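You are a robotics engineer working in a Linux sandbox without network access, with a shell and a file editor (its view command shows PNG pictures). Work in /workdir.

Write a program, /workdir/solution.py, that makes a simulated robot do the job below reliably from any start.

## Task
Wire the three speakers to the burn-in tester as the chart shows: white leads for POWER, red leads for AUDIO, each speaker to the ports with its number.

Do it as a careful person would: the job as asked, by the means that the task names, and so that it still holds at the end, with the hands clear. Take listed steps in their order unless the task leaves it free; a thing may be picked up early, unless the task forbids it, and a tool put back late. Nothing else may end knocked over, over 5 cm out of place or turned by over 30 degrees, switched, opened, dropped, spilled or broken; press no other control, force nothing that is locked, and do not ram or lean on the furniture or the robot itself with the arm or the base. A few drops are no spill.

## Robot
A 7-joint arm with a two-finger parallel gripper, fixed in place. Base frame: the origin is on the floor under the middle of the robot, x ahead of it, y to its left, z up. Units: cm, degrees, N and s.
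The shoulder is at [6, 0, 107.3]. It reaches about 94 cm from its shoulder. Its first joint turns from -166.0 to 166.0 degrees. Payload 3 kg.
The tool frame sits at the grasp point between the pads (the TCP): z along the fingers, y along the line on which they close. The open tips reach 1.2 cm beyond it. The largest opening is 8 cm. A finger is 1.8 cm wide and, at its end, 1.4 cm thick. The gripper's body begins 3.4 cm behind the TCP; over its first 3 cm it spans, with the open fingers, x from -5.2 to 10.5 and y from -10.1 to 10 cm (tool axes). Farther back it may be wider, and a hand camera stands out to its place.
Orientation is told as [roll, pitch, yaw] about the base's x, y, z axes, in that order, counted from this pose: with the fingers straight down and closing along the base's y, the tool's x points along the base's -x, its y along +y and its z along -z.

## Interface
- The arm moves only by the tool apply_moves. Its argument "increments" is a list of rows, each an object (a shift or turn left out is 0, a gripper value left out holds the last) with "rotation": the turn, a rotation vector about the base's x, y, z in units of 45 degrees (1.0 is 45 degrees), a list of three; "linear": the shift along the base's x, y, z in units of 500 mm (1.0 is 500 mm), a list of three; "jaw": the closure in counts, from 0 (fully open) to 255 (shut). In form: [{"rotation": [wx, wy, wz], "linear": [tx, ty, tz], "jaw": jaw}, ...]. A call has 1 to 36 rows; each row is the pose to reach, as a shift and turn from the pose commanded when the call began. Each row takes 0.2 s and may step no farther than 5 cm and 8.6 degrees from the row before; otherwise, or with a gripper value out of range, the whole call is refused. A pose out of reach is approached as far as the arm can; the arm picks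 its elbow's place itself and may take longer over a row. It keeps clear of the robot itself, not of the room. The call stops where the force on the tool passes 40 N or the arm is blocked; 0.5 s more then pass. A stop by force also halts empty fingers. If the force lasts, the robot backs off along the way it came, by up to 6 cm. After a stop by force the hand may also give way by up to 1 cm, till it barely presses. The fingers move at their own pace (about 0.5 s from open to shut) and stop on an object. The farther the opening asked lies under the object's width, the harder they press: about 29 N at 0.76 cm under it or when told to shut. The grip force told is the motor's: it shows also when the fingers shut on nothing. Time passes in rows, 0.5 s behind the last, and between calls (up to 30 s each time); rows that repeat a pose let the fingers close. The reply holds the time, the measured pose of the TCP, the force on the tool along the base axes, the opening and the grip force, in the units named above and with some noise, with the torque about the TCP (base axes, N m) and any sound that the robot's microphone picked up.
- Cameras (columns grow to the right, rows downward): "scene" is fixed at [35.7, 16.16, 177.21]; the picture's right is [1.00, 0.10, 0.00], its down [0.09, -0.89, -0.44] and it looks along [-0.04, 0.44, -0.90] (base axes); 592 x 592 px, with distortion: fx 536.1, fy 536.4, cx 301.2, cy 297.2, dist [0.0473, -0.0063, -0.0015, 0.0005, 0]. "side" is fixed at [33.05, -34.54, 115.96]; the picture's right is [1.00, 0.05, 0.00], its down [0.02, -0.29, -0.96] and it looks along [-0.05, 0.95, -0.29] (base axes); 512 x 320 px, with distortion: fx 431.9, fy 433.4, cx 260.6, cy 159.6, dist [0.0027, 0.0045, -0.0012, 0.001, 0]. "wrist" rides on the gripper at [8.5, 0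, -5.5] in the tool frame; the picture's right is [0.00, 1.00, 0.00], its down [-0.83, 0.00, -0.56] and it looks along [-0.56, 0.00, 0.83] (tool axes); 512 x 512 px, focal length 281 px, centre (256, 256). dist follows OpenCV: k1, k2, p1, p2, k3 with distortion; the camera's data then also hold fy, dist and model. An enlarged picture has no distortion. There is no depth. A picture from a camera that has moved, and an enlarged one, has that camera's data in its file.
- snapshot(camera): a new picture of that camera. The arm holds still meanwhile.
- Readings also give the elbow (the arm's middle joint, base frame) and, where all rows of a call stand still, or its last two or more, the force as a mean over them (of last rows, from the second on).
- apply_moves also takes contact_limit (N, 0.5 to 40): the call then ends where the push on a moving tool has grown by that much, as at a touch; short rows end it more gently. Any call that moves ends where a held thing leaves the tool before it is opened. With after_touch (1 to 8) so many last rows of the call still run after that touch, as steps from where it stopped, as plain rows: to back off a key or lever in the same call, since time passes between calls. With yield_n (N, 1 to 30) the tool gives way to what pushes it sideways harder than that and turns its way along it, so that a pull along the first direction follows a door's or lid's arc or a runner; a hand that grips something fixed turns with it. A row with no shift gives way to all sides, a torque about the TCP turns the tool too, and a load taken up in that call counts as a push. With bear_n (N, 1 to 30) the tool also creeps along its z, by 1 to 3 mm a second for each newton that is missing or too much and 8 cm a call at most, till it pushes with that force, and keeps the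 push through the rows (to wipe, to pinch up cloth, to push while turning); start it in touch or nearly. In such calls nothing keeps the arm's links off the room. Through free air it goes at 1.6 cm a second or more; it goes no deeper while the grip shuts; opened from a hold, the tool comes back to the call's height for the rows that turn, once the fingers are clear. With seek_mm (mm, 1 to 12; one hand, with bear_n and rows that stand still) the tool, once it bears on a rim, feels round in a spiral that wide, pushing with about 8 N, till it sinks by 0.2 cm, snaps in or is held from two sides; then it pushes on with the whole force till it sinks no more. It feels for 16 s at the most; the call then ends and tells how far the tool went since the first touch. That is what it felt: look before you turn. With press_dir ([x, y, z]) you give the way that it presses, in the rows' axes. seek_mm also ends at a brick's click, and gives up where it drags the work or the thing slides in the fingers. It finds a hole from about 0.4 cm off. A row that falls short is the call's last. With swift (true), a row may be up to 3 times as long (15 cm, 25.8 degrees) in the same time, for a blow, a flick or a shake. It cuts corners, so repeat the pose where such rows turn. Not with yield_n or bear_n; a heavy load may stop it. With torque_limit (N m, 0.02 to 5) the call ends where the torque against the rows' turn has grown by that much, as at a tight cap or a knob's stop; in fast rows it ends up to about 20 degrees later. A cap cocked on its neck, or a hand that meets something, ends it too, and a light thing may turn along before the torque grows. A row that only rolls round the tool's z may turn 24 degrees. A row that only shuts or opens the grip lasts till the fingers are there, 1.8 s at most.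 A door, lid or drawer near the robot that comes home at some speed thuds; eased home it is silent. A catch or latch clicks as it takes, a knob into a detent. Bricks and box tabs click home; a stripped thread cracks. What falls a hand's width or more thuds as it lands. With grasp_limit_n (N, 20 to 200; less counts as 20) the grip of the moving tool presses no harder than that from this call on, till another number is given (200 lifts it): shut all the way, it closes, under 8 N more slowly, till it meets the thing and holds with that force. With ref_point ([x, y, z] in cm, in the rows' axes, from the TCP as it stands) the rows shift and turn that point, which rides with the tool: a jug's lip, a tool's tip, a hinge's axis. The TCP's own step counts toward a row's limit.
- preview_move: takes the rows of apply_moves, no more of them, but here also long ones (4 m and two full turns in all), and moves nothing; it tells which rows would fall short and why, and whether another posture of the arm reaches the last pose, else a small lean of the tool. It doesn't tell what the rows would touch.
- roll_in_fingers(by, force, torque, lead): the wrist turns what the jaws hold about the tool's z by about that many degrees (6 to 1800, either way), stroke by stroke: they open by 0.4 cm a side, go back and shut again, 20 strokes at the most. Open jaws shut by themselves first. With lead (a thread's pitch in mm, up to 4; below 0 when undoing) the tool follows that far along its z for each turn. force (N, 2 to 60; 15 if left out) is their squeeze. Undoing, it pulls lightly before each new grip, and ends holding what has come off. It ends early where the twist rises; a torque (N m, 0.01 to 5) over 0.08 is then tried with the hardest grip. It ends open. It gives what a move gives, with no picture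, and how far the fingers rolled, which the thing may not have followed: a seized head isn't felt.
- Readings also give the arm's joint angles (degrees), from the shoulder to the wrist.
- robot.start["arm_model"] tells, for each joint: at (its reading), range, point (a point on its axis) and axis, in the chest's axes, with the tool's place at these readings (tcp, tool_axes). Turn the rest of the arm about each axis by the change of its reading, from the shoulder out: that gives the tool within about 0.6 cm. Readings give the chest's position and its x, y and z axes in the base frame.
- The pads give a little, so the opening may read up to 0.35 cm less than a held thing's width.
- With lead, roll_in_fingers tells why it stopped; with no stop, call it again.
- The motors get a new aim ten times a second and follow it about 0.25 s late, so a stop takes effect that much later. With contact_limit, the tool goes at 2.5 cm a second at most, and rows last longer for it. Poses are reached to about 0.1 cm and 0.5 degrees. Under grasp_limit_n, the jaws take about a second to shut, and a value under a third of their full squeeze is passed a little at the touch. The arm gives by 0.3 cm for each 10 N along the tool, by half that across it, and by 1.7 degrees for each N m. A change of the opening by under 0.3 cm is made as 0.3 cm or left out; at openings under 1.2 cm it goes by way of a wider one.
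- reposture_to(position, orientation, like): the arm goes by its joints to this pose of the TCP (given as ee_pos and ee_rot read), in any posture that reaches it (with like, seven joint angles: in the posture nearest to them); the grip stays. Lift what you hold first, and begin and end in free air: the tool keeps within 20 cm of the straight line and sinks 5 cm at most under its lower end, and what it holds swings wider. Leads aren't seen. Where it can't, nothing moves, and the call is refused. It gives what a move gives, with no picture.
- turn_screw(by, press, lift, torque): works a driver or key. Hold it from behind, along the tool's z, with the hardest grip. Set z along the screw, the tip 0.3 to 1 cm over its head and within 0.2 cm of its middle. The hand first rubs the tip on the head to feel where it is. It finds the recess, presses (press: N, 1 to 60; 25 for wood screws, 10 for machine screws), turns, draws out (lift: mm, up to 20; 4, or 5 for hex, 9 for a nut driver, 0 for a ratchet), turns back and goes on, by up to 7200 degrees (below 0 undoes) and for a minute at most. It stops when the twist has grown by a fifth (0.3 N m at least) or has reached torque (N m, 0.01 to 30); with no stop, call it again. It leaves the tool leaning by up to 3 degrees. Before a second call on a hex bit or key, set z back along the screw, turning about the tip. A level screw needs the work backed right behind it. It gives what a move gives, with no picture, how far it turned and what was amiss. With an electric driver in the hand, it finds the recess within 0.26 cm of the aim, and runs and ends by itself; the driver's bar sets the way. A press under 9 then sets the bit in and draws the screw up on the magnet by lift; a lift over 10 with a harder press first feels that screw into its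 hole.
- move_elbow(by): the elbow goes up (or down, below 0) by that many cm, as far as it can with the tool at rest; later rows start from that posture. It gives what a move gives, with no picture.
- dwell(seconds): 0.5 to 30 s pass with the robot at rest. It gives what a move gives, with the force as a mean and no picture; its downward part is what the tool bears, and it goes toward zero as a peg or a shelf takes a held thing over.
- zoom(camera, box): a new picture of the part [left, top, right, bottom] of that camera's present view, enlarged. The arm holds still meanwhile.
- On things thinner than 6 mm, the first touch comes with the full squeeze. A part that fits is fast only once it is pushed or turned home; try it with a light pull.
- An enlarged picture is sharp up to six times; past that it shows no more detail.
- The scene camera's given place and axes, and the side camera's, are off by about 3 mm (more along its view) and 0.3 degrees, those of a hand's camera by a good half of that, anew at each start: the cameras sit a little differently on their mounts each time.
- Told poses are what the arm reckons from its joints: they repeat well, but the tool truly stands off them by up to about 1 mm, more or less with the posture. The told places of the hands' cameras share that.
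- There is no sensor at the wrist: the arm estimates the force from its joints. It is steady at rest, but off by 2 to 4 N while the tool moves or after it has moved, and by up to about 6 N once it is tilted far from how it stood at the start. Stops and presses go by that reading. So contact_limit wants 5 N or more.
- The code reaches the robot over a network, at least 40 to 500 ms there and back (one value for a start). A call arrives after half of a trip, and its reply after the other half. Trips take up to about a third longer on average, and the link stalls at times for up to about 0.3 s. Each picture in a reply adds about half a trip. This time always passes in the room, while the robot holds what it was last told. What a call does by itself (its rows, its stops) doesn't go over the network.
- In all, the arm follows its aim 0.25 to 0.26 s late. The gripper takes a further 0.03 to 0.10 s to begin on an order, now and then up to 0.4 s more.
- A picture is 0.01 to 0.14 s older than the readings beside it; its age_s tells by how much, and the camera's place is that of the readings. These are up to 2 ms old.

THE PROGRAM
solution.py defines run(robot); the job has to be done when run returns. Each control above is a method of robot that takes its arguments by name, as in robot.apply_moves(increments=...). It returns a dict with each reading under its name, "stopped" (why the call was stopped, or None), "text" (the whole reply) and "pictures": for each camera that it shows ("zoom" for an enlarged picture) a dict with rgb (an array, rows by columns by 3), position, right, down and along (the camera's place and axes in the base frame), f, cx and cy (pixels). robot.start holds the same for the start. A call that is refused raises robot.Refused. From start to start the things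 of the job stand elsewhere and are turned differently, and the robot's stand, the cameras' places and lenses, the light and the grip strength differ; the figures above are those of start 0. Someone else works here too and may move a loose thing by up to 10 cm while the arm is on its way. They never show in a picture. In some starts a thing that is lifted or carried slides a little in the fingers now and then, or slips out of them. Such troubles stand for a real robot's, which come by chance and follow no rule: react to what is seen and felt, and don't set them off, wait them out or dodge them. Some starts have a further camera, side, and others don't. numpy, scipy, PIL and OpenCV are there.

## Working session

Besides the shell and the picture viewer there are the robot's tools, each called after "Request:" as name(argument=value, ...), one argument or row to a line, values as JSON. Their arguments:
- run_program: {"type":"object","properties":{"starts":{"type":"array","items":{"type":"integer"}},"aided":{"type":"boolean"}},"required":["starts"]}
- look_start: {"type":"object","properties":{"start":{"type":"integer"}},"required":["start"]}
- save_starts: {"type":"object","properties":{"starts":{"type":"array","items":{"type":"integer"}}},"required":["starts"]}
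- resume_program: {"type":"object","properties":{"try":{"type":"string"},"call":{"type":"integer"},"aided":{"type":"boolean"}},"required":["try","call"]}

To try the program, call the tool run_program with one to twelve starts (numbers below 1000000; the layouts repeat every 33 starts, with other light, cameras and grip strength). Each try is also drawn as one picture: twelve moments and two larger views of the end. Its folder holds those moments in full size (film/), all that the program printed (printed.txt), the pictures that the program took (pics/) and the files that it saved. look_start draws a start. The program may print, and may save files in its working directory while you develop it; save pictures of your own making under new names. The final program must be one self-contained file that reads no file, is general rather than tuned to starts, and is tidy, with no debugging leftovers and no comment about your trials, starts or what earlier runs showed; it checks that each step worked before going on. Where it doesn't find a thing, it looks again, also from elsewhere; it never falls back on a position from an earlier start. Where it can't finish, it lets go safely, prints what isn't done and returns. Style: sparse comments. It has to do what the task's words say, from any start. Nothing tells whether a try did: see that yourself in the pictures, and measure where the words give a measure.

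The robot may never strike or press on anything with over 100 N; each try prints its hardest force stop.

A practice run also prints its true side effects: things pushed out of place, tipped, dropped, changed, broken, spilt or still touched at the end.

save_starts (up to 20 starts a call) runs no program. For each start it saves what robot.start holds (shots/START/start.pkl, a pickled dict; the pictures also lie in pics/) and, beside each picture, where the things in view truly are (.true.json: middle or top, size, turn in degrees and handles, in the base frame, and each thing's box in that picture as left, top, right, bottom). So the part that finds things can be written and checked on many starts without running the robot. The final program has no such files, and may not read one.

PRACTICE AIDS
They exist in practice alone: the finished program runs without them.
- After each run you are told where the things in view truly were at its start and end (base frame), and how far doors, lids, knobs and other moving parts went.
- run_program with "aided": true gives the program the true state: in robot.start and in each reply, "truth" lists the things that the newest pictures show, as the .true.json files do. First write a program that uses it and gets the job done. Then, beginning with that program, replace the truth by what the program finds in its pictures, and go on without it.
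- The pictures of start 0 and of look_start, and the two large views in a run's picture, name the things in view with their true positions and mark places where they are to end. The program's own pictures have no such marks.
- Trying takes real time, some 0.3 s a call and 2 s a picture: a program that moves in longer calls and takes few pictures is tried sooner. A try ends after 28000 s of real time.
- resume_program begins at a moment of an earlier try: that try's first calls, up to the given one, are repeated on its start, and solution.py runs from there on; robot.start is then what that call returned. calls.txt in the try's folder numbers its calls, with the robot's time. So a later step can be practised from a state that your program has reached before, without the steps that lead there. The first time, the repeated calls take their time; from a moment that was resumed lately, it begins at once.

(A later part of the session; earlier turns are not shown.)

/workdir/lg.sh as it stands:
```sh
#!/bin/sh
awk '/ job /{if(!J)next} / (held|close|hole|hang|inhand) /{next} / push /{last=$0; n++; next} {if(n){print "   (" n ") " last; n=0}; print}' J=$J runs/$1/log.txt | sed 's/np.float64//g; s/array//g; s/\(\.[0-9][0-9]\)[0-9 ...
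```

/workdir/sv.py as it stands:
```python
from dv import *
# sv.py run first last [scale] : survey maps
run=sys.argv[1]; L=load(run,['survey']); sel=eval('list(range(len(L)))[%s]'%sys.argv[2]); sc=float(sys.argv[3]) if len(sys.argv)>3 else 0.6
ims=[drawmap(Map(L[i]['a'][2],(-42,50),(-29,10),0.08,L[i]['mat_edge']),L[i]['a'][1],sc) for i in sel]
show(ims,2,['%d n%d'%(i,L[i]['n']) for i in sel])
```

```bash
cd /workdir && cp solution.py keep_015.py; J=1 ./lg.sh 015_start7 200 | tail -22; echo; ./lg.sh 015_start21 260 | grep -v -e survey -e 'push \[' -e gripped; python3 sv.py 015_start21 0:8 0.5
```

```text
75 t149 job red [3.79 -14.33] 56 5 1.26 inf 0
76 t149 job red [33.72 -20.63] -89 5 1.88 inf 0
77 t149 job red [33.05 -19.38] -91 5 2.29 inf 0
79 t163 gripped red [4.3 -21.58 1.34] 0.83
 14 96 t186 push [-0.04 1.37 -0.] [0.77 -16.2 -1.7] 0.83 True None
97 t187 pushed red tester 5 home
98 t193 survey w@[-34. -2.]:24 s1@[-27. -18.]:36 s@[-4. -9.]:24 s0@[-32. -14.]:36 r5@[33. -13.]:30 r@[33. -16.]:23 r@[33. -19.]:23 r@[3. -15.]:23 r@[4. -14.]:23
99 t193 job wide [-34.17 -2.06] 77 2 0.00 115.50 0
100 t193 job red [32.67 -16.26] -71 4 0.23 5.70 3.00
101 t193 job red [33.06 -19.36] -90 4 0.31 inf 3.00
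102 t193 job red [2.98 -15.45] 83 4 1.70 inf 3.00
103 t193 job red [3.79 -14.32] 56 4 1.27 inf 3.00
104 t193 shift {cost: 4.69, at: [22.09, -19.34], heading: 77.31, lean: 0, gap: 1.79, goal: [25.56, -21.34], swing: -25.0, end: None, outcome: {kind: red, at: [34.78, -18.79], heading: -43.68, score: 0
105 t209 gripped cable [22.08 -19.33 1.08] 0.32
106 t218 survey w@[-34. -2.]:24 s1@[-27. -18.]:37 s@[-4. -9.]:24 s0@[-32. -14.]:36 r5@[33. -13.]:36 r@[7. -16.]:23 r@[7. -15.]:22 r@[37. -22.]:23 r@[36. -23.]:22
107 t218 job wide [-34.13 -2.12] 77 2 0.00 134.60 0
108 t218 job red [6.88 -16.2] 79 4 2.01 inf 3.00
109 t218 job red [7.48 -14.7] 61 4 1.96 inf 3.00
110 t218 job red [36.69 -21.73] -91 4 1.98 inf 3.00
111 t218 job red [36.34 -23.08] -99 4 1.81 inf 3.00
112 t218 stuck
113 t224 survey w@[-34. -2.]:24 s1@[-27. -18.]:36 s@[-4. -9.]:24 s0@[-32. -14.]:36 r5@[33. -13.]:36 r@[7. -16.]:23 r@[8. -15.]:22 r@[37. -22.]:23 r@[36. -23.]:22

0 t17 calibrated [-0.04 -0.05 -0.] 3.01 [-0.03 1.03 0.07] -0.16 0.16
11 t22 shift {cost: 3.72, at: [6.77, -9.43], heading: -12.65, lean: 0, gap: 1.79, goal: [6.77, -17.43], swing: 0.0, end: None, outcome: {kind: red, at: [-3.56, -17.96], heading: 44.34, score: 0.0}
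39 t100 pushed red tester 5 home
65 t158 pushed red tester 4 home
70 t167 shift {cost: 2.74, at: [-20.42, -5.98], heading: 89.57, lean: 0, gap: 3.0, goal: [-28.78, -15.94], swing: 0.0, end: None, outcome: {kind: red, at: [-28.78, -15.94], heading: 89.57, score: 0.0}
90 t242 pushed wide tester 0 home
110 t296 pushed wide tester 1 home
127 t348 pushed wide tester 2 home
129 t355 stuck
```

View /workdir/v/a.png

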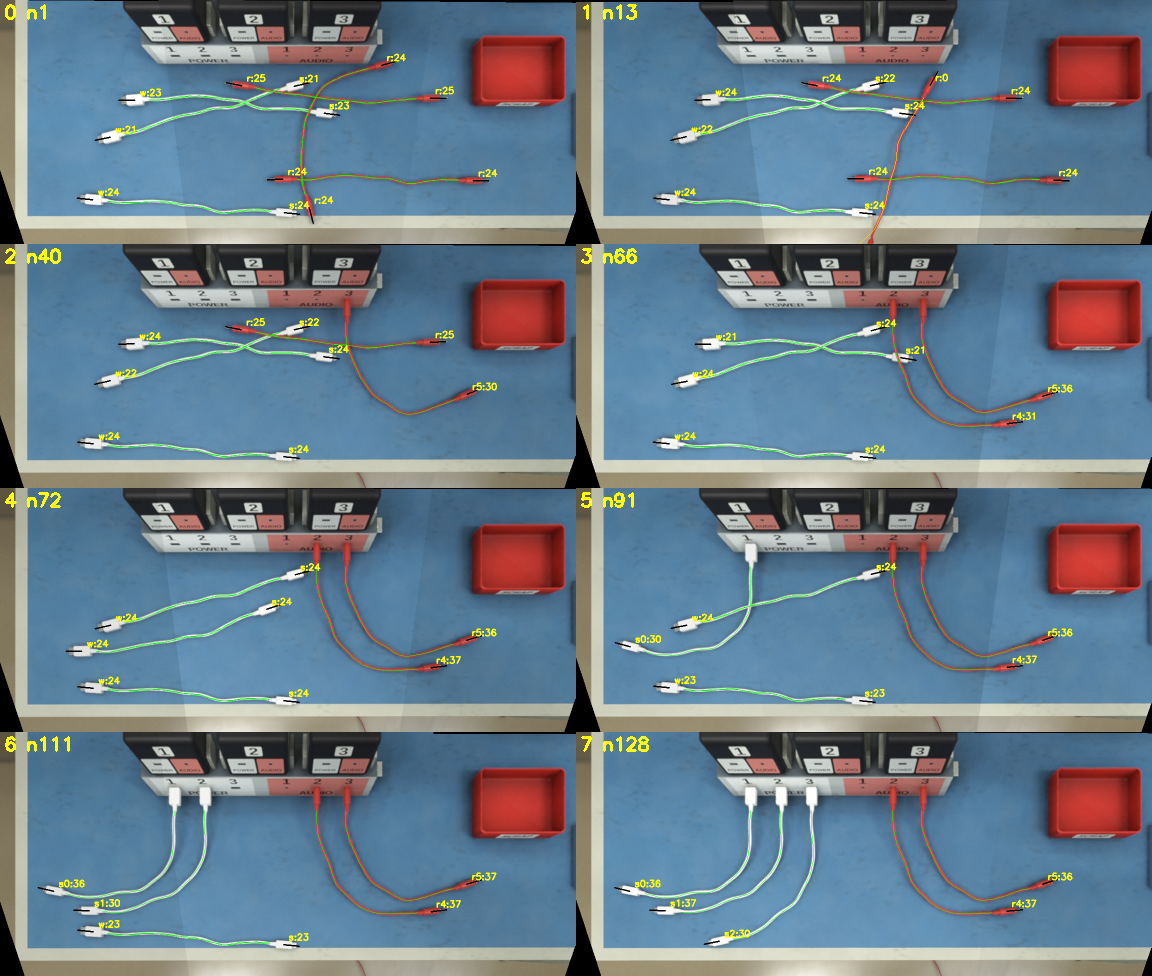

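```bash
cd /workdir && wc -l src/*.py dbg.py && cat src/50_plan.py
```

```text
  118 src/10_arm.py
  181 src/20_view.py
   57 src/30_tester.py
  283 src/40_leads.py
  264 src/50_plan.py
  312 src/60_work.py
   30 dbg.py
 1245 total


# ---------------------------------------------------------------- planning

HIGH_ABOVE, HOVER = 27.0, 12.0
PICK = {"tester": (32.0, 2.4), "speaker": (20.0, 2.0)}  # lean of the hand; grasp point behind the plug's front
PLUG_IN_LEAN = {"tester": 34.0, "speaker": 20.0}
TOO_AWKWARD = 30.0

HAND_POINTS = np.array(
    [(x, y, z) for x, z in ((-2.0, -3.4), (2.0, -3.4), (-2.8, -8), (2.8, -8)) for y in np.linspace(-10.3, 10.3, 15)]
    + [(x, y, z) for x, z in ((-5.3, -4.55), (-3.6, -4.55), (-5.3, -8.2), (7.55, -6.35), (9.7, -5.05), (11.1, -7.0), (5.5, -9))
       for y in (-1.3, 1.3)]
    + [(5 * np.cos(a), 5 * np.sin(a), z) for a in np.arange(0, 6.2, np.pi / 4) for z in (-11, -18)]
    + [(x, s * y, z) for x in (-1, 1) for s in (-1, 1) for y, z in ((2.7, 1.2), (3.9, -2.3))])


def tip_height(lean):
    """Height of the TCP when the finger tips touch the mat."""
    a = np.radians(lean)
    return 1.2 * np.cos(a) + 0.85 * np.sin(a)


def raised(xy, z):
    return np.concatenate([xy, np.full(np.shape(xy)[:-1] + (1,), z)], -1)


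class Room:
    """Heights of what stands on the bench, with a margin round it."""
    CORNER, STEP = vec(-70, -70), 0.5

    def __init__(self, survey, plugged):
        x, y = self.CORNER[:, None, None] + self.STEP * np.mgrid[:240, :320][::-1]
        self.height = np.zeros(x.shape, np.float32)
        xy = np.stack([x, y], -1)
        solid = survey.read(survey.solid.astype(np.float32), xy) > 0.5
        red = survey.read(survey.rgb[..., 0] / (survey.rgb[..., 1] + 1), xy) > 1.6
        labels, count = ndimage.label(solid)
        for i in range(1, count + 1):
            self.height[labels == i] = 4.5 if red[labels == i].mean() > 0.5 else 10
        blocks = [(0, 19.8, 2, 10, 1.5), (0, 17.1, 0, 12, 6.2), (0, 16.6, 0, 8, 16.4), (0, 32, 11.5, 60, 70), (0, 99, 22, 60, 70),
                  (75, 25.5, -26, 60, 12)] + [(p[0], 0.8, -4, 0, p[2] + 0.4) for p in plugged]
        for middle, half, near, far, top in blocks:
            self.height = np.maximum(self.height, top * ((abs(x - middle) <= half) & (y >= near) & (y <= far)))
        self.height = cv2.dilate(self.height.astype(np.float32), disc(1))
        self.height[self.height > 0] += 0.3

    def top(self, xy):
        i = np.clip(np.round((xy - self.CORNER) / self.STEP).astype(int), 0, np.array(self.height.shape[::-1]) - 1)
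        return self.height[i[..., 1], i[..., 0]]

    def hits(self, p, r):
        points = p[..., None, :] + HAND_POINTS @ np.swapaxes(r, -1, -2)
        top = self.top(points[..., :2])
        return ((top > 0) & (points[..., 2] < top)).any(-1)

    def blocks(self, stops):
        path = [stops[0]] + [pose for a, b in zip(stops, stops[1:]) for pose in between(*a, *b, 1.5, 4)]
        return self.hits(np.array([p for p, _ in path]), np.array([r for _, r in path])).any()


def grasp_pose(at, heading, side):
    lean, back = PICK[side]
    return raised(at + (BODY / 2 - back) * direction(heading), tip_height(lean)), hand(heading, lean)


def held_tip(view, p, r, kind, side):
    """The tip of a held plug in the tool's axes, from how high its two ends show between the fingers."""
    lean, back = PICK[side]
    axes, floor = r @ hand(0, lean).T, tip_height(lean)

    def outline(x, y, z, outward):
        start = p + axes @ vec(x, y, z - floor)
        strip = view.sample(grid(start, axes[:, 0], outward * axes[:, 2], (-0.05, 0.05), (-0.55, 0.6), 0.01)).mean(1)
        tone = strip[:, 0] - strip[:, 1] if kind == "red" else strip.mean(1)
        dark = np.argmax(tone < tone.min() + max(14, 0.3 * (np.median(tone[:15]) - tone.min())))
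        if dark >= 3 and ndimage.gaussian_filter1d(tone, 1.5, order=1)[max(0, dark - 4):dark + 2].min() < -2:
            return outward * (dark * 0.01 - 0.55)
    front = outline(0, back, THICK[kind], 1)
    if front is None:
        raise Trouble("the plug has shifted in the fingers")
    corners = [outline(s * (WIDTH[kind] / 2 - 0.27), back - BODY, 0, -1) for s in (1, -1) if kind != "red"]
    rear = max([c for c in corners if c is not None], default=None)
    note('inhand', kind, front, rear)
    front -= 0.04
    rear = 0.5 * front if rear is None else rear - 0.08
    if kind == "wide" and rear - front > 0.045:  # nose down: the front hides behind the rear
        front = min(front, 0.0)
    rise = front + (front - rear) * TIP[kind] / BODY
    return hand(0, lean).T @ vec(0, back + TIP[kind], THICK[kind] / 2 - floor + rise)


def crowding(survey, plug):
    """How much of other leads lies on or by a plug, where the fingers would come down."""
    half = WIDTH[plug.kind] / 2
    fingers = patch(np.arange(-1.9, 0.3, 0.1), [s * (half + d) for s in (1, -1) for d in np.arange(0.45, 2.0, 0.1)])
    flanks = patch(np.arange(0.3, 1.3 + TIP[plug.kind], 0.1), [s * (half + d) for s in (1, -1) for d in (0.45, 0.6)])
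    other = survey.ink["white" if plug.kind == "red" else "red"]
    on_top = survey.read(other, placed(plug.at, plug.heading, patch(np.arange(-2, 1.0, 0.1), np.arange(-half, half, 0.1))))
    beside = survey.read(survey.leads, placed(plug.at, plug.heading, np.r_[fingers, flanks]))
    return ((beside > 0.6).sum() + (on_top > 0.6).sum()) * 0.01


def show_pose(port, side):
    """Holding a plug up to the camera, with a speaker's black face behind it."""
    speaker = min(SPEAKERS, key=lambda x: abs(x - port[0]))
    return vec(speaker + np.copysign(2.5, port[0] - speaker), -7.0, 13.9 if side == "tester" else 15.3), hand(0, PLUG_IN_LEAN[side])


# For each of the tester's ports: where a hanging lead is let down, so that the six free ends fan out.
LAYING = np.array([(-33, -8), (-30, -12.5), (-24, -17), (23, -14.5), (30, -10.5), (35, -6)])


def laying_stops(index):
    x, y = LAYING[index]
    side, lean = np.sign(x), PLUG_IN_LEAN["tester"]
    return [(vec(x, y, 34), hand(15 * (index == 0), lean)), (vec(x - 2 * side, y, 26), hand(0, lean)),
            (vec(x - 12 * side, 0.5 * y - 4, 17), hand(0, lean))]


def laid_course(index):
    """About where the lead of a port comes to lie."""
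    x, (far, y) = TESTER_PORTS[index][1][0], LAYING[index]
    return resample(np.array([(x, -3), (1.05 * x, -12), (0.7 * x + 0.3 * far, 0.4 * y - 15), (0.97 * far, y - 7)]), 0.5)


class Job:
    """Taking one plug to one port."""

    def __init__(self, end, side, index, port):
        self.end, self.side, self.index, self.port = end, side, index, port
        self.posture = None

    def stops(self, plug):
        """From above the plug, down to it, and on to showing it to the camera."""
        p, r = grasp_pose(plug.at, plug.heading, self.side)
        lean, clear = PLUG_IN_LEAN[self.side], min(p[1], -12.5)
        stops = [(raised(p[:2], HIGH_ABOVE), r), (p, r), (p + 2.5 * Z, r)]
        if p[1] > clear + 1:
            stops.append((vec(p[0], clear, 6.5), r))
        if self.side == "tester":
            stops.append((vec(p[0], clear, 22), r))
            rest = laying_stops(self.index)
            stops.append((vec(0.6 * p[0] + 0.4 * rest[0][0][0], clear, 32), hand(plug.heading / 2, lean)))
        else:
            rest = [(vec(np.clip(p[0], self.port[0] - 8, self.port[0] + 8), max(clear, -15.0), 12), hand(0, lean))]
            stops.append(((stops[-1][0] + rest[0][0]) / 2 + 2 * Z, hand(plug.heading / 2, lean)))
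        return stops + rest + [show_pose(self.port, self.side)]

    def plan(self, arm, room, plug):
        """The strain on the arm; infinite if the hand would hit something."""
        stops = self.stops(plug)
        if room.blocks(stops[:-1]):
            return np.inf
        r = stops[-1][1]
        stops += [(self.port + vec(0, -6, 0), r), (self.port + vec(0, -2, 1), r), (vec(self.port[0], -10, HIGH_ABOVE), r)]
        strain, self.posture = arm.best_posture(stops)
        return strain


class Goodness:
    """How far a plug's pose lies inside (above 0) or outside the poses from which it can be taken, in cm."""

    def __init__(self, arm, room, survey, side):
        self.corner, self.step = vec(-46, -34, -180), vec(1.5, 1.5, 10)
        x, y, heading = self.corner[:, None, None, None] + self.step[:, None, None, None] * np.mgrid[:66, :31, :36]
        p, r = grasp_pose(np.stack([x, y], -1), heading, side)
        wrist = p - Kinematics.HAND[2] * r[..., 2] - (arm.kin.shoulder - arm.origin) @ arm.axes
        bearing = heading - heading_of(wrist)
        good = (~room.hits(p, r) & (np.linalg.norm(wrist, axis=-1) < 74) & (bearing > -125) & (abs(heading) < 140)
                & (x > survey.mat_edge[0] + 2) & (y > survey.mat_edge[1]))
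        depth = [ndimage.distance_transform_edt(m, sampling=(1.5, 1.5, 1.2)) for m in (good, ~good)]
        self.depth = depth[0] - depth[1]

    def __call__(self, at, heading):
        index = (np.concatenate([at, wrap(heading)[..., None]], -1) - self.corner) / self.step
        return ndimage.map_coordinates(self.depth, np.moveaxis(index, -1, 0), order=1, mode="nearest")


def resample(line, step):
    along = np.r_[0, np.cumsum(np.linalg.norm(np.diff(line, axis=0), axis=1))]
    marks = np.arange(0, along[-1], step)
    return np.c_[np.interp(marks, along, line[:, 0]), np.interp(marks, along, line[:, 1])]


def dragged(chain, held, heading, goals, swings):
    """Roughly where the links of a lead, 1 cm apart, end up when one of them is moved to each of the goals."""
    chains = np.tile(chain, (len(goals), 1, 1))
    for part in np.linspace(0, 1, 13)[1:]:
        chains[:, held] = chain[held] + part * (goals - chain[held])
        for way, links in ((0, range(held - 1, -1, -1)), (180, range(held + 1, len(chain)))):
            last, course = chains[:, held], heading + way + part * swings
            for i in links:
                limit = 0 if i < 3 or i > len(chain) - 4 else 3 + min(abs(i - held), 5) * 2
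                course = course + np.clip(wrap(heading_of(chains[:, i] - last) - course), -limit, limit)
                last = chains[:, i] = last + direction(course)
    return chains


class Shift:
    """Moving a lead by its cable or plug, so that a plug can be taken."""

    def __init__(self, cost, at, heading, lean, gap, goal, swing, end, outcome):
        self.cost, self.at, self.heading, self.lean, self.gap, self.goal, self.swing = cost, at, heading, lean, gap, goal, swing
        self.end, self.outcome, self.posture = end, outcome, None

    def stops(self):
        low, r0, r1 = tip_height(self.lean), hand(self.heading, self.lean), hand(self.heading + self.swing, self.lean)
        half = (raised((self.at + self.goal) / 2, low + 3), hand(self.heading + self.swing / 2, self.lean))
        return [(raised(self.at, HIGH_ABOVE), r0), (raised(self.at, low), r0), (raised(self.at, low + 2.5), r0), half,
                (raised(self.goal, low + 2.5), r1), (raised(self.goal, low), r1), (raised(self.goal, HIGH_ABOVE), r1)]


def shifts(survey, room, goodness, end, anchors, failures):
    """Ways to move this end's lead, with what they promise."""
    line = end.cable if end.plug is None else np.r_[[end.plug.at], end.cable]
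    chain = resample(line if end.mate is None else np.r_[line, [end.mate.at]], 1.0)
    own = cKDTree(resample(chain, 0.2))
    inked = np.c_[survey.x[::2, ::2].ravel(), survey.y[::2, ::2].ravel()][survey.leads[::2, ::2].ravel() > 0.6]
    plugs = [p for p in (end.plug, end.mate) if p]
    others = inked[own.query(inked)[0] > 0.45]
    for plug in plugs:
        local = (others - plug.at) @ np.c_[direction(plug.heading), direction(plug.heading + 90)]
        others = others[(abs(local[:, 0] - 0.3) > 2.7) | (abs(local[:, 1]) > WIDTH[plug.kind] / 2 + 0.35)]
    others = cKDTree(np.r_[others, [[999, 999]]])
    steps = np.array([d * direction(a) for d in (4, 8, 13, 19) for a in range(0, 360, 20)])
    found = []
    for held in [0] * (end.plug is not None) + [4, 5, 6, 8, 11, 14, 17, 20, 23, 26]:
        if held > len(chain) - 2:
            break
        at = chain[held]
        if held and survey.read(survey.leads, at[None])[0] < 0.5 or at[1] < survey.mat_edge[1] - 1:
            continue
        if anchors and len(chain) - held < 9:
            continue
        course = heading_of(chain[max(held - 1, 0)] - chain[held + 1])
        holds = []
        for flip, askew, lean in itertools.product((0, 180), (0, 25, -25, 45, -45), (0, 15)):
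            gap = (WIDTH[end.plug.kind] if held == 0 else 0.4) + 1.4 + abs(askew) / 22
            heading = wrap(course + flip + askew)
            feet = placed(at, heading, patch((-0.8, 0, 0.8), np.linspace(-gap / 2 - 1.3, gap / 2 + 1.3, 9)))
            if not room.hits(raised(at, tip_height(lean)), hand(heading, lean)) and (held or abs(askew) < 30):
                holds.append((abs(askew) / 20 + lean / 30 + 5 * (others.query(feet)[0].min() < 0.35), heading, lean, gap, askew))
        if not holds:
            continue
        goals, swings = np.repeat(at + steps, 7, 0), np.tile(vec(0, 25, -25, 50, -50, 80, -80), len(steps))
        chains = dragged(chain, held, course, goals, swings)
        plug_at, plug_heading = chains[:, 0], heading_of(chains[:, 0] - chains[:, 2])
        doubt = 0.25 * held
        cost = np.maximum(0, 3.5 + doubt - goodness(plug_at, plug_heading)) + 0.5 * doubt
        cost += 1.5 * np.maximum(0, 3 - others.query(chains[:, :3])[0].min(1)) + 0.04 * (others.query(chains)[0] < 1).sum(1)
        cost += 0.06 * np.linalg.norm(goals - at, axis=1) + abs(swings) / 80
        cost += 0.15 * np.maximum(0, np.linalg.norm(chain[0] - chain[-1]) - np.linalg.norm(chains[:, 0] - chains[:, -1], axis=1))
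        loose = chains[:, :held + 1] if anchors else chains
        cost += 0.6 * np.maximum(0, survey.mat_edge + 1.5 - loose).sum((1, 2)) + 0.4 * (room.top(loose) > 0).sum(1)
        cost += 99 * (goals < survey.mat_edge + 1.5).any(1) + 3 * sum(np.linalg.norm(at - f) < 2.5 for f in failures)
        for anchor in anchors:
            reach = max(len(chain) - held - 3.0, np.linalg.norm(at - anchor) - 0.5)
            cost += 99 * (np.linalg.norm(goals - anchor, axis=1) > reach)
        for extra, heading, lean, gap, askew in sorted(holds)[:5]:
            total = cost + extra + 99 * room.hits(raised(goals, tip_height(lean)), hand(heading + swings - askew, lean))
            found += [Shift(total[i], at, heading, lean, gap, goals[i], swings[i] - askew, end, Plug("red", plug_at[i], plug_heading[i]))
                      for i in np.argsort(total)[:6] if total[i] < 90]
    return found
```

```bash
cd /workdir && cat src/60_work.py
```

```text
# ---------------------------------------------------------------- the work

def note(*a):
    pass


class Wiring:
    def __init__(self, robot):
        self.robot, self.arm = robot, Arm(robot)
        self.speakers = list(SPEAKERS)
        self.done = {"tester": set(), "speaker": set()}
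        self.failures, self.last_seen, self.tidied = [], {}, 0
        self.survey = self.room = self.mat_edge = None

    @property
    def side(self):
        """The speakers' plugs would be in the hand's way, so the tester comes first."""
        return "speaker" if len(self.done["tester"]) == 6 else "tester"

    def port(self, side, index):
        kind, place = TESTER_PORTS[index]
        if side == "tester":
            return place
        return vec(self.speakers[index % 3] + (1.9 if kind == "red" else -1.9), 0, HIGH)

    def travel(self, stops):
        strain, posture = self.arm.best_posture(stops)
        if posture is None:
            raise Trouble("out of reach")
        self.arm.repose(*stops[0], posture)

    def find_tester(self):
        pictures = self.robot.start["pictures"]
        for camera in ("scene", "wrist", "side"):
            found = camera in pictures and find_buttons(View(pictures[camera]), 74)
            if found:
                return found
        raise Trouble("no tester")

    def calibrate(self):
        arm = self.arm
        stops = [(vec(0, -24, HIGH_ABOVE), hand(0, 0)), (vec(0, -26, 11), hand(0, 0))]
        stops += [(vec(x, -10, 10.5), hand(0, 22)) for x in (-10, 0, 10)] + [(vec(10, -12, HIGH_ABOVE), hand(0, 10))]
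        self.travel(stops)
        arm.go(stops[1], gap=8.1)
        sights = [(arm.zoom_pixel((256 + 128 * side, 370), 6), side, arm.width) for side in (-1, 1)]
        arm.grip(0)
        shut = arm.zoom_pixel((256, 370), 6)
        arm.mount_shift, arm.mount_turn, miss = fit_mount(sights + [(shut, side, arm.width) for side in (-1, 1)])
        views = []
        for stop in stops[2:5]:
            arm.go(stop, gap=8.1)
            views.append(arm.zoom(vec(stop[0][0], 0, 7.5), 2.1))
        origin, yaw, res = fit_tester(views)
        note('calibrated', arm.mount_shift, miss, origin, yaw, res, views)
        arm.go(stops[5])
        arm.shift_frame(origin, yaw)

    def look_around(self):
        arm = self.arm
        self.travel([(vec(5, -17, 48), hand(0, -12))])
        views = [arm.zoom(vec(x, -12, 0), 2.6) for x in (-25, 35, 5)]
        self.survey = Map(views, (-42, 50), (-29, 10), 0.08, self.mat_edge)
        self.mat_edge = self.survey.mat_edge
        plugged = [self.port(side, i) for side in self.done for i in self.done[side]]
        self.room = Room(self.survey, plugged)
        ends = []
        for colour, group in (("white", {0, 1, 2}), ("red", {3, 4, 5})):
            waiting = sorted(group & self.done["tester"] - self.done["speaker"])
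            loose = len(group - self.done["tester"])
            if loose or waiting:
                ends += find_ends(self.survey, colour, waiting, loose, plugged, self.last_seen)
        self.last_seen = {e.port: e.plug for e in ends if e.port is not None and e.margin > SURE}
        note('survey', self.survey, ends, views)
        return ends

    def job_for(self, end):
        if self.side == "speaker":
            index = min({0, 1, 2, 3, 4, 5} - self.done["speaker"]) if end.port is None else end.port
        else:
            index = next(i for i in ((5, 4, 3) if end.colour == "red" else (0, 1, 2)) if i not in self.done["tester"])
        return Job(end, self.side, index, self.port(self.side, index))

    def heads(self, ends):
        """The ends that are to be plugged in at this stage, and those not told apart yet."""
        if self.side == "speaker":
            return ends
        return [e for e in ends if e.port is None and (e.margin <= SURE or e.plug.kind != "slim")
                and any(COLOUR[TESTER_PORTS[i][0]] == e.colour for i in set(range(6)) - self.done["tester"])]

    def choose_job(self, ends):
        """The best job, and the ends of awkward leads that it would bury."""
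        heads, rated = self.heads(ends), []
        for end in (e for e in heads if e.margin > SURE):
            job, plug = self.job_for(end), end.plug
            crowd = crowding(self.survey, plug)
            tried = sum(np.linalg.norm(plug.at - f) < 2.5 for f in self.failures)
            free = crowd < 0.25 and tried < 2 and plug.at[1] > self.mat_edge[1] - 0.8
            strain = job.plan(self.arm, self.room, plug) if free else np.inf
            if self.side == "tester":
                course = cKDTree(laid_course(job.index))
                buried = [e for e in heads if e is not end and e.plug is not end.mate and course.query(e.cable)[0].min() < 1]
                liking = 3 * sum(0.5 if e.colour == "red" else 1 for e in buried) + 4 * covered(self.survey, end)
            else:
                buried, liking = [], abs(self.port("tester", end.port)[0]) / 4
            note('job', plug.kind, plug.at, round(plug.heading), job.index, round(crowd, 2), round(strain, 1), round(liking, 1))
            if strain < TOO_AWKWARD:
                rated.append((0.3 * strain + 40 * crowd + 6 * tried + liking, job, buried))
        if not rated:
            return None, heads
        _, job, buried = min(rated, key=lambda t: t[0])
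        easy = [p for _, other, _ in rated for p in (other.end.plug, other.end.mate)]
        return job, [e for e in buried if e.margin > SURE and e.plug not in easy]

    def choose_shift(self, ends):
        goodness, options, best = Goodness(self.arm, self.room, self.survey, self.side), [], None
        for end in ends:
            group = {i for i in self.done["tester"] if COLOUR[TESTER_PORTS[i][0]] == end.colour}
            ports = group if end.plug and end.margin <= SURE else {end.port} - {None}
            anchors = [self.port("tester", i)[:2] - (0, BODY + NECK) for i in ports]
            options += shifts(self.survey, self.room, goodness, end, anchors, self.failures)
        for shift in sorted(options, key=lambda s: s.cost)[:40]:
            if best and shift.cost > best.cost:
                break
            if self.room.blocks(shift.stops()):
                continue
            strain, shift.posture = self.arm.best_posture(shift.stops())
            if strain < TOO_AWKWARD:
                shift.cost += 0.2 * strain + min(8, 0.15 * self.job_for(shift.end).plan(self.arm, self.room, shift.outcome))
                best = shift if best is None or shift.cost < best.cost else best
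        return best

    def touch_down(self, p, r, clear):
        """Lowers the open fingers until they all but touch the mat."""
        arm = self.arm
        arm.go((p + 1.5 * Z, r))
        for _ in range(2):
            arm.line(p - 0.3 * Z, r, step=0.15, rest=0, contact_limit=6)
            if arm.p[2] < p[2] + clear:
                arm.line(raised(p[:2], arm.p[2] + (0.04 if arm.stopped else 0.2)), r)
                return
        raise Trouble("the fingers came down on something")

    def look_closely(self, seen):
        view = self.arm.zoom(raised(seen.at, 0.4), 2.6)
        close = Map([view], seen.at[0] + vec(-5, 5), seen.at[1] + vec(-5, 5), 0.04, self.mat_edge)
        plugs = [plug for plug in close.plugs([seen.kind]) if plug.same_as(seen, 1.2, 20)]
        note('close', view, close, seen, plugs)
        if not plugs:
            raise Trouble("the plug is no longer where it was seen")
        return Plug(seen.kind, plugs[0].point(front_edge(view, plugs[0]) + 0.05), plugs[0].heading)

    def take(self, job):
        arm, kind = self.arm, job.end.plug.kind
        stops = job.stops(job.end.plug)
        arm.repose(*stops[0], job.posture)
        arm.go((raised(stops[1][0][:2], HOVER), stops[1][1]), gap=WIDTH[kind] + 1.0)
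        stops = job.stops(self.look_closely(job.end.plug))
        self.touch_down(*stops[1], 0.25)
        arm.grip(0)
        note('gripped', kind, arm.p, arm.width)
        if not -0.3 < arm.width - WIDTH[kind] < 0.1:
            raise Trouble("the fingers did not close on the plug")
        self.last_seen.pop(job.end.port, None)
        arm.go(*stops[2:])
        if arm.width < WIDTH[kind] - 0.3:
            raise Trouble("the plug slipped out")
        return stops

    def push(self, touch, limit):
        """Pushes along the port in small steps; tells whether the plug snapped home, is blocked, or is part way in."""
        arm, rest, sent, outcome = self.arm, self.arm.force.copy(), self.arm.p.copy(), "part way"
        for _ in range(30):
            step = 0.15 * Y + (touch - arm.p) * vec(0.5, 0, 0.5) * (arm.p[1] < touch[1])
            sent += step
            arm.line(arm.p + step, arm.r)
            force = (rest - arm.force)[1]
            note('push', arm.p - touch, arm.force - rest, arm.width, "snap" in arm.reply["text"], arm.stopped)
            if "snap" in arm.reply["text"]:
                outcome = "home"
            elif force > 16 and -0.5 < arm.p[1] - touch[1] < 0.24:
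                outcome = "blocked"
            if outcome != "part way" or arm.stopped or force > 32 or arm.p[1] > limit:
                break
        if not arm.stopped:
            arm.line(arm.p + (arm.p - sent), arm.r)
        return outcome

    def push_from_behind(self, hole, kind, limit):
        """A stiff plug slides in the fingers, so they take it by the neck and push on its shoulders."""
        arm, r = self.arm, self.arm.r
        arm.grip(WIDTH[kind] + 0.5)
        behind = hole - (BODY + 0.6 * TIP[kind]) * Y - r @ vec(-0.9, 0, 1.2) - 0.25 * Z
        arm.go((vec(hole[0], behind[1], arm.p[2]), r), (behind, r))
        arm.grip(0)
        note('regrip', arm.zoom_pixel((256, 352), 4), arm.width)
        return self.push(behind - 9 * Y, limit) if arm.width > 0.1 else "lost"

    def plug_in(self, job):
        arm, kind = self.arm, job.end.plug.kind
        r, limit = hand(0, PLUG_IN_LEAN[job.side]), -2.1 if job.side == "tester" else -1.6
        view = arm.zoom_pixel((256, 352), 6)
        note('held', view, kind, job.side)
        tip = held_tip(view, arm.p, arm.r, kind, job.side)
        arm.go((job.port + vec(0, -5.5, -0.3), r))
        view = arm.zoom(job.port, 5)
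        hole, score = find_hole(view, kind, job.port, 0.3)
        note('hole', view, hole - job.port, score)
        if score < 0.7:
            hole = job.port
        for aside, up in ((0, 0), (0, 0.17), (0, -0.17), (0.17, 0), (-0.17, 0), (0, 0.34), (0, -0.34)):
            touch = hole - r @ tip + vec(aside, 0, up)
            arm.go((vec(arm.p[0], min(arm.p[1], touch[1] - 0.6), arm.p[2]), r), (touch - 0.6 * Y, r))
            arm.line(touch - 0.15 * Y, r)
            outcome = self.push(touch, limit)
            if outcome != "blocked":
                break
            note('retry')
        if outcome == "part way":
            outcome = self.push_from_behind(hole, kind, limit)
        note('pushed', kind, job.side, job.index, outcome)
        if outcome != "home":
            arm.go((arm.p - 3.5 * Y, r))
            raise Trouble("the plug did not snap in")
        arm.grip(WIDTH[kind] + 0.8)
        self.done[job.side].add(job.index)
        arm.go((arm.p + vec(0, -0.6, 2), r), (vec(arm.p[0], -6, arm.p[2] + 8), r), (vec(arm.p[0], -10, HIGH_ABOVE), r))

    def put_back(self, job, stops):
        """Carries a plug that did not go in to a free spot on the mat."""
        arm = self.arm
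        if job.side == "speaker":
            arm.go(*stops[:1:-1])
            return
        spots = [Plug("wide", vec(x, y), 0) for x in np.arange(-6.0, 7, 2) for y in (-11, -13, -15, -9)]
        spot = min(spots, key=lambda s: 9 * crowding(self.survey, s) + abs(s.at[0] - job.port[0]) / 20 + abs(s.at[1] + 11) / 10)
        p, r = grasp_pose(spot.at, 0.0, "tester")
        arm.go((vec(arm.p[0], -9, 10), r), (p + 5 * Z, r))

    def do_job(self, job):
        stops = self.take(job)
        try:
            self.plug_in(job)
        except Trouble:
            if self.arm.holding and job.index not in self.done[job.side]:
                self.put_back(job, stops)
            raise

    def do_shift(self, shift):
        arm, stops = self.arm, shift.stops()
        note('shift', dict(vars(shift), end=None, outcome=vars(shift.outcome)))
        arm.repose(*stops[0], shift.posture)
        arm.go((stops[1][0] + 4 * Z, stops[1][1]), gap=shift.gap)
        self.touch_down(*stops[1], 0.6)
        arm.grip(0)
        note('gripped', 'cable', arm.p, arm.width)
        if not arm.holding:
            raise Trouble("the fingers missed the lead")
        arm.go(*stops[2:-2])
        self.let_go()

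    def let_go(self):
        """Lays down what the fingers hold, and rises clear."""
        arm = self.arm
        lean = np.degrees(np.arccos(min(1, -arm.r[2, 2])))
        if arm.holding and arm.p[2] > tip_height(lean) + 0.6:
            if arm.p[1] > -11 and arm.p[2] > 7:
                arm.line(vec(arm.p[0], -12, arm.p[2]))
            arm.line(raised(arm.p[:2], min(arm.p[2], 6)), contact_limit=15 if arm.p[2] < 9 else 40, rest=0)
            arm.line(raised(arm.p[:2], tip_height(lean) + 0.25), contact_limit=8, rest=0, step=0.4)
        arm.grip(max(arm.width, 1.0) + 0.8)
        arm.line(raised(arm.p[:2], max(arm.p[2], HIGH_ABOVE)))

    def step(self):
        """Looks, and then plugs one end in or moves a lead to where it can be taken; False if there is no way on."""
        job, awkward = self.choose_job(self.look_around())
        shift = self.choose_shift(awkward) if awkward and (job is None or self.tidied < 2) else None
        if shift and (job is None or shift.cost < 8):
            self.tidied += 1
            self.failures.append(shift.at)
            self.do_shift(shift)
        elif job:
            self.failures.append(job.end.plug.at)
            self.do_job(job)
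            self.failures, self.tidied = [], 0
        return bool(job or shift)

    def work(self):
        self.arm.shift_frame(*self.find_tester())
        self.calibrate()
        for _ in range(ROUNDS):
            try:
                if len(self.done["speaker"]) == 6:
                    break
                if not self.step():
                    note('stuck')
                    break
            except Trouble as trouble:
                note('trouble', str(trouble), self.arm.stopped)
                self.let_go()
        self.look_around()
        print(sum(map(len, self.done.values())), "of 12")


ROUNDS = 30
SURE = 4.0


def run(robot):
    Wiring(robot).work()
```

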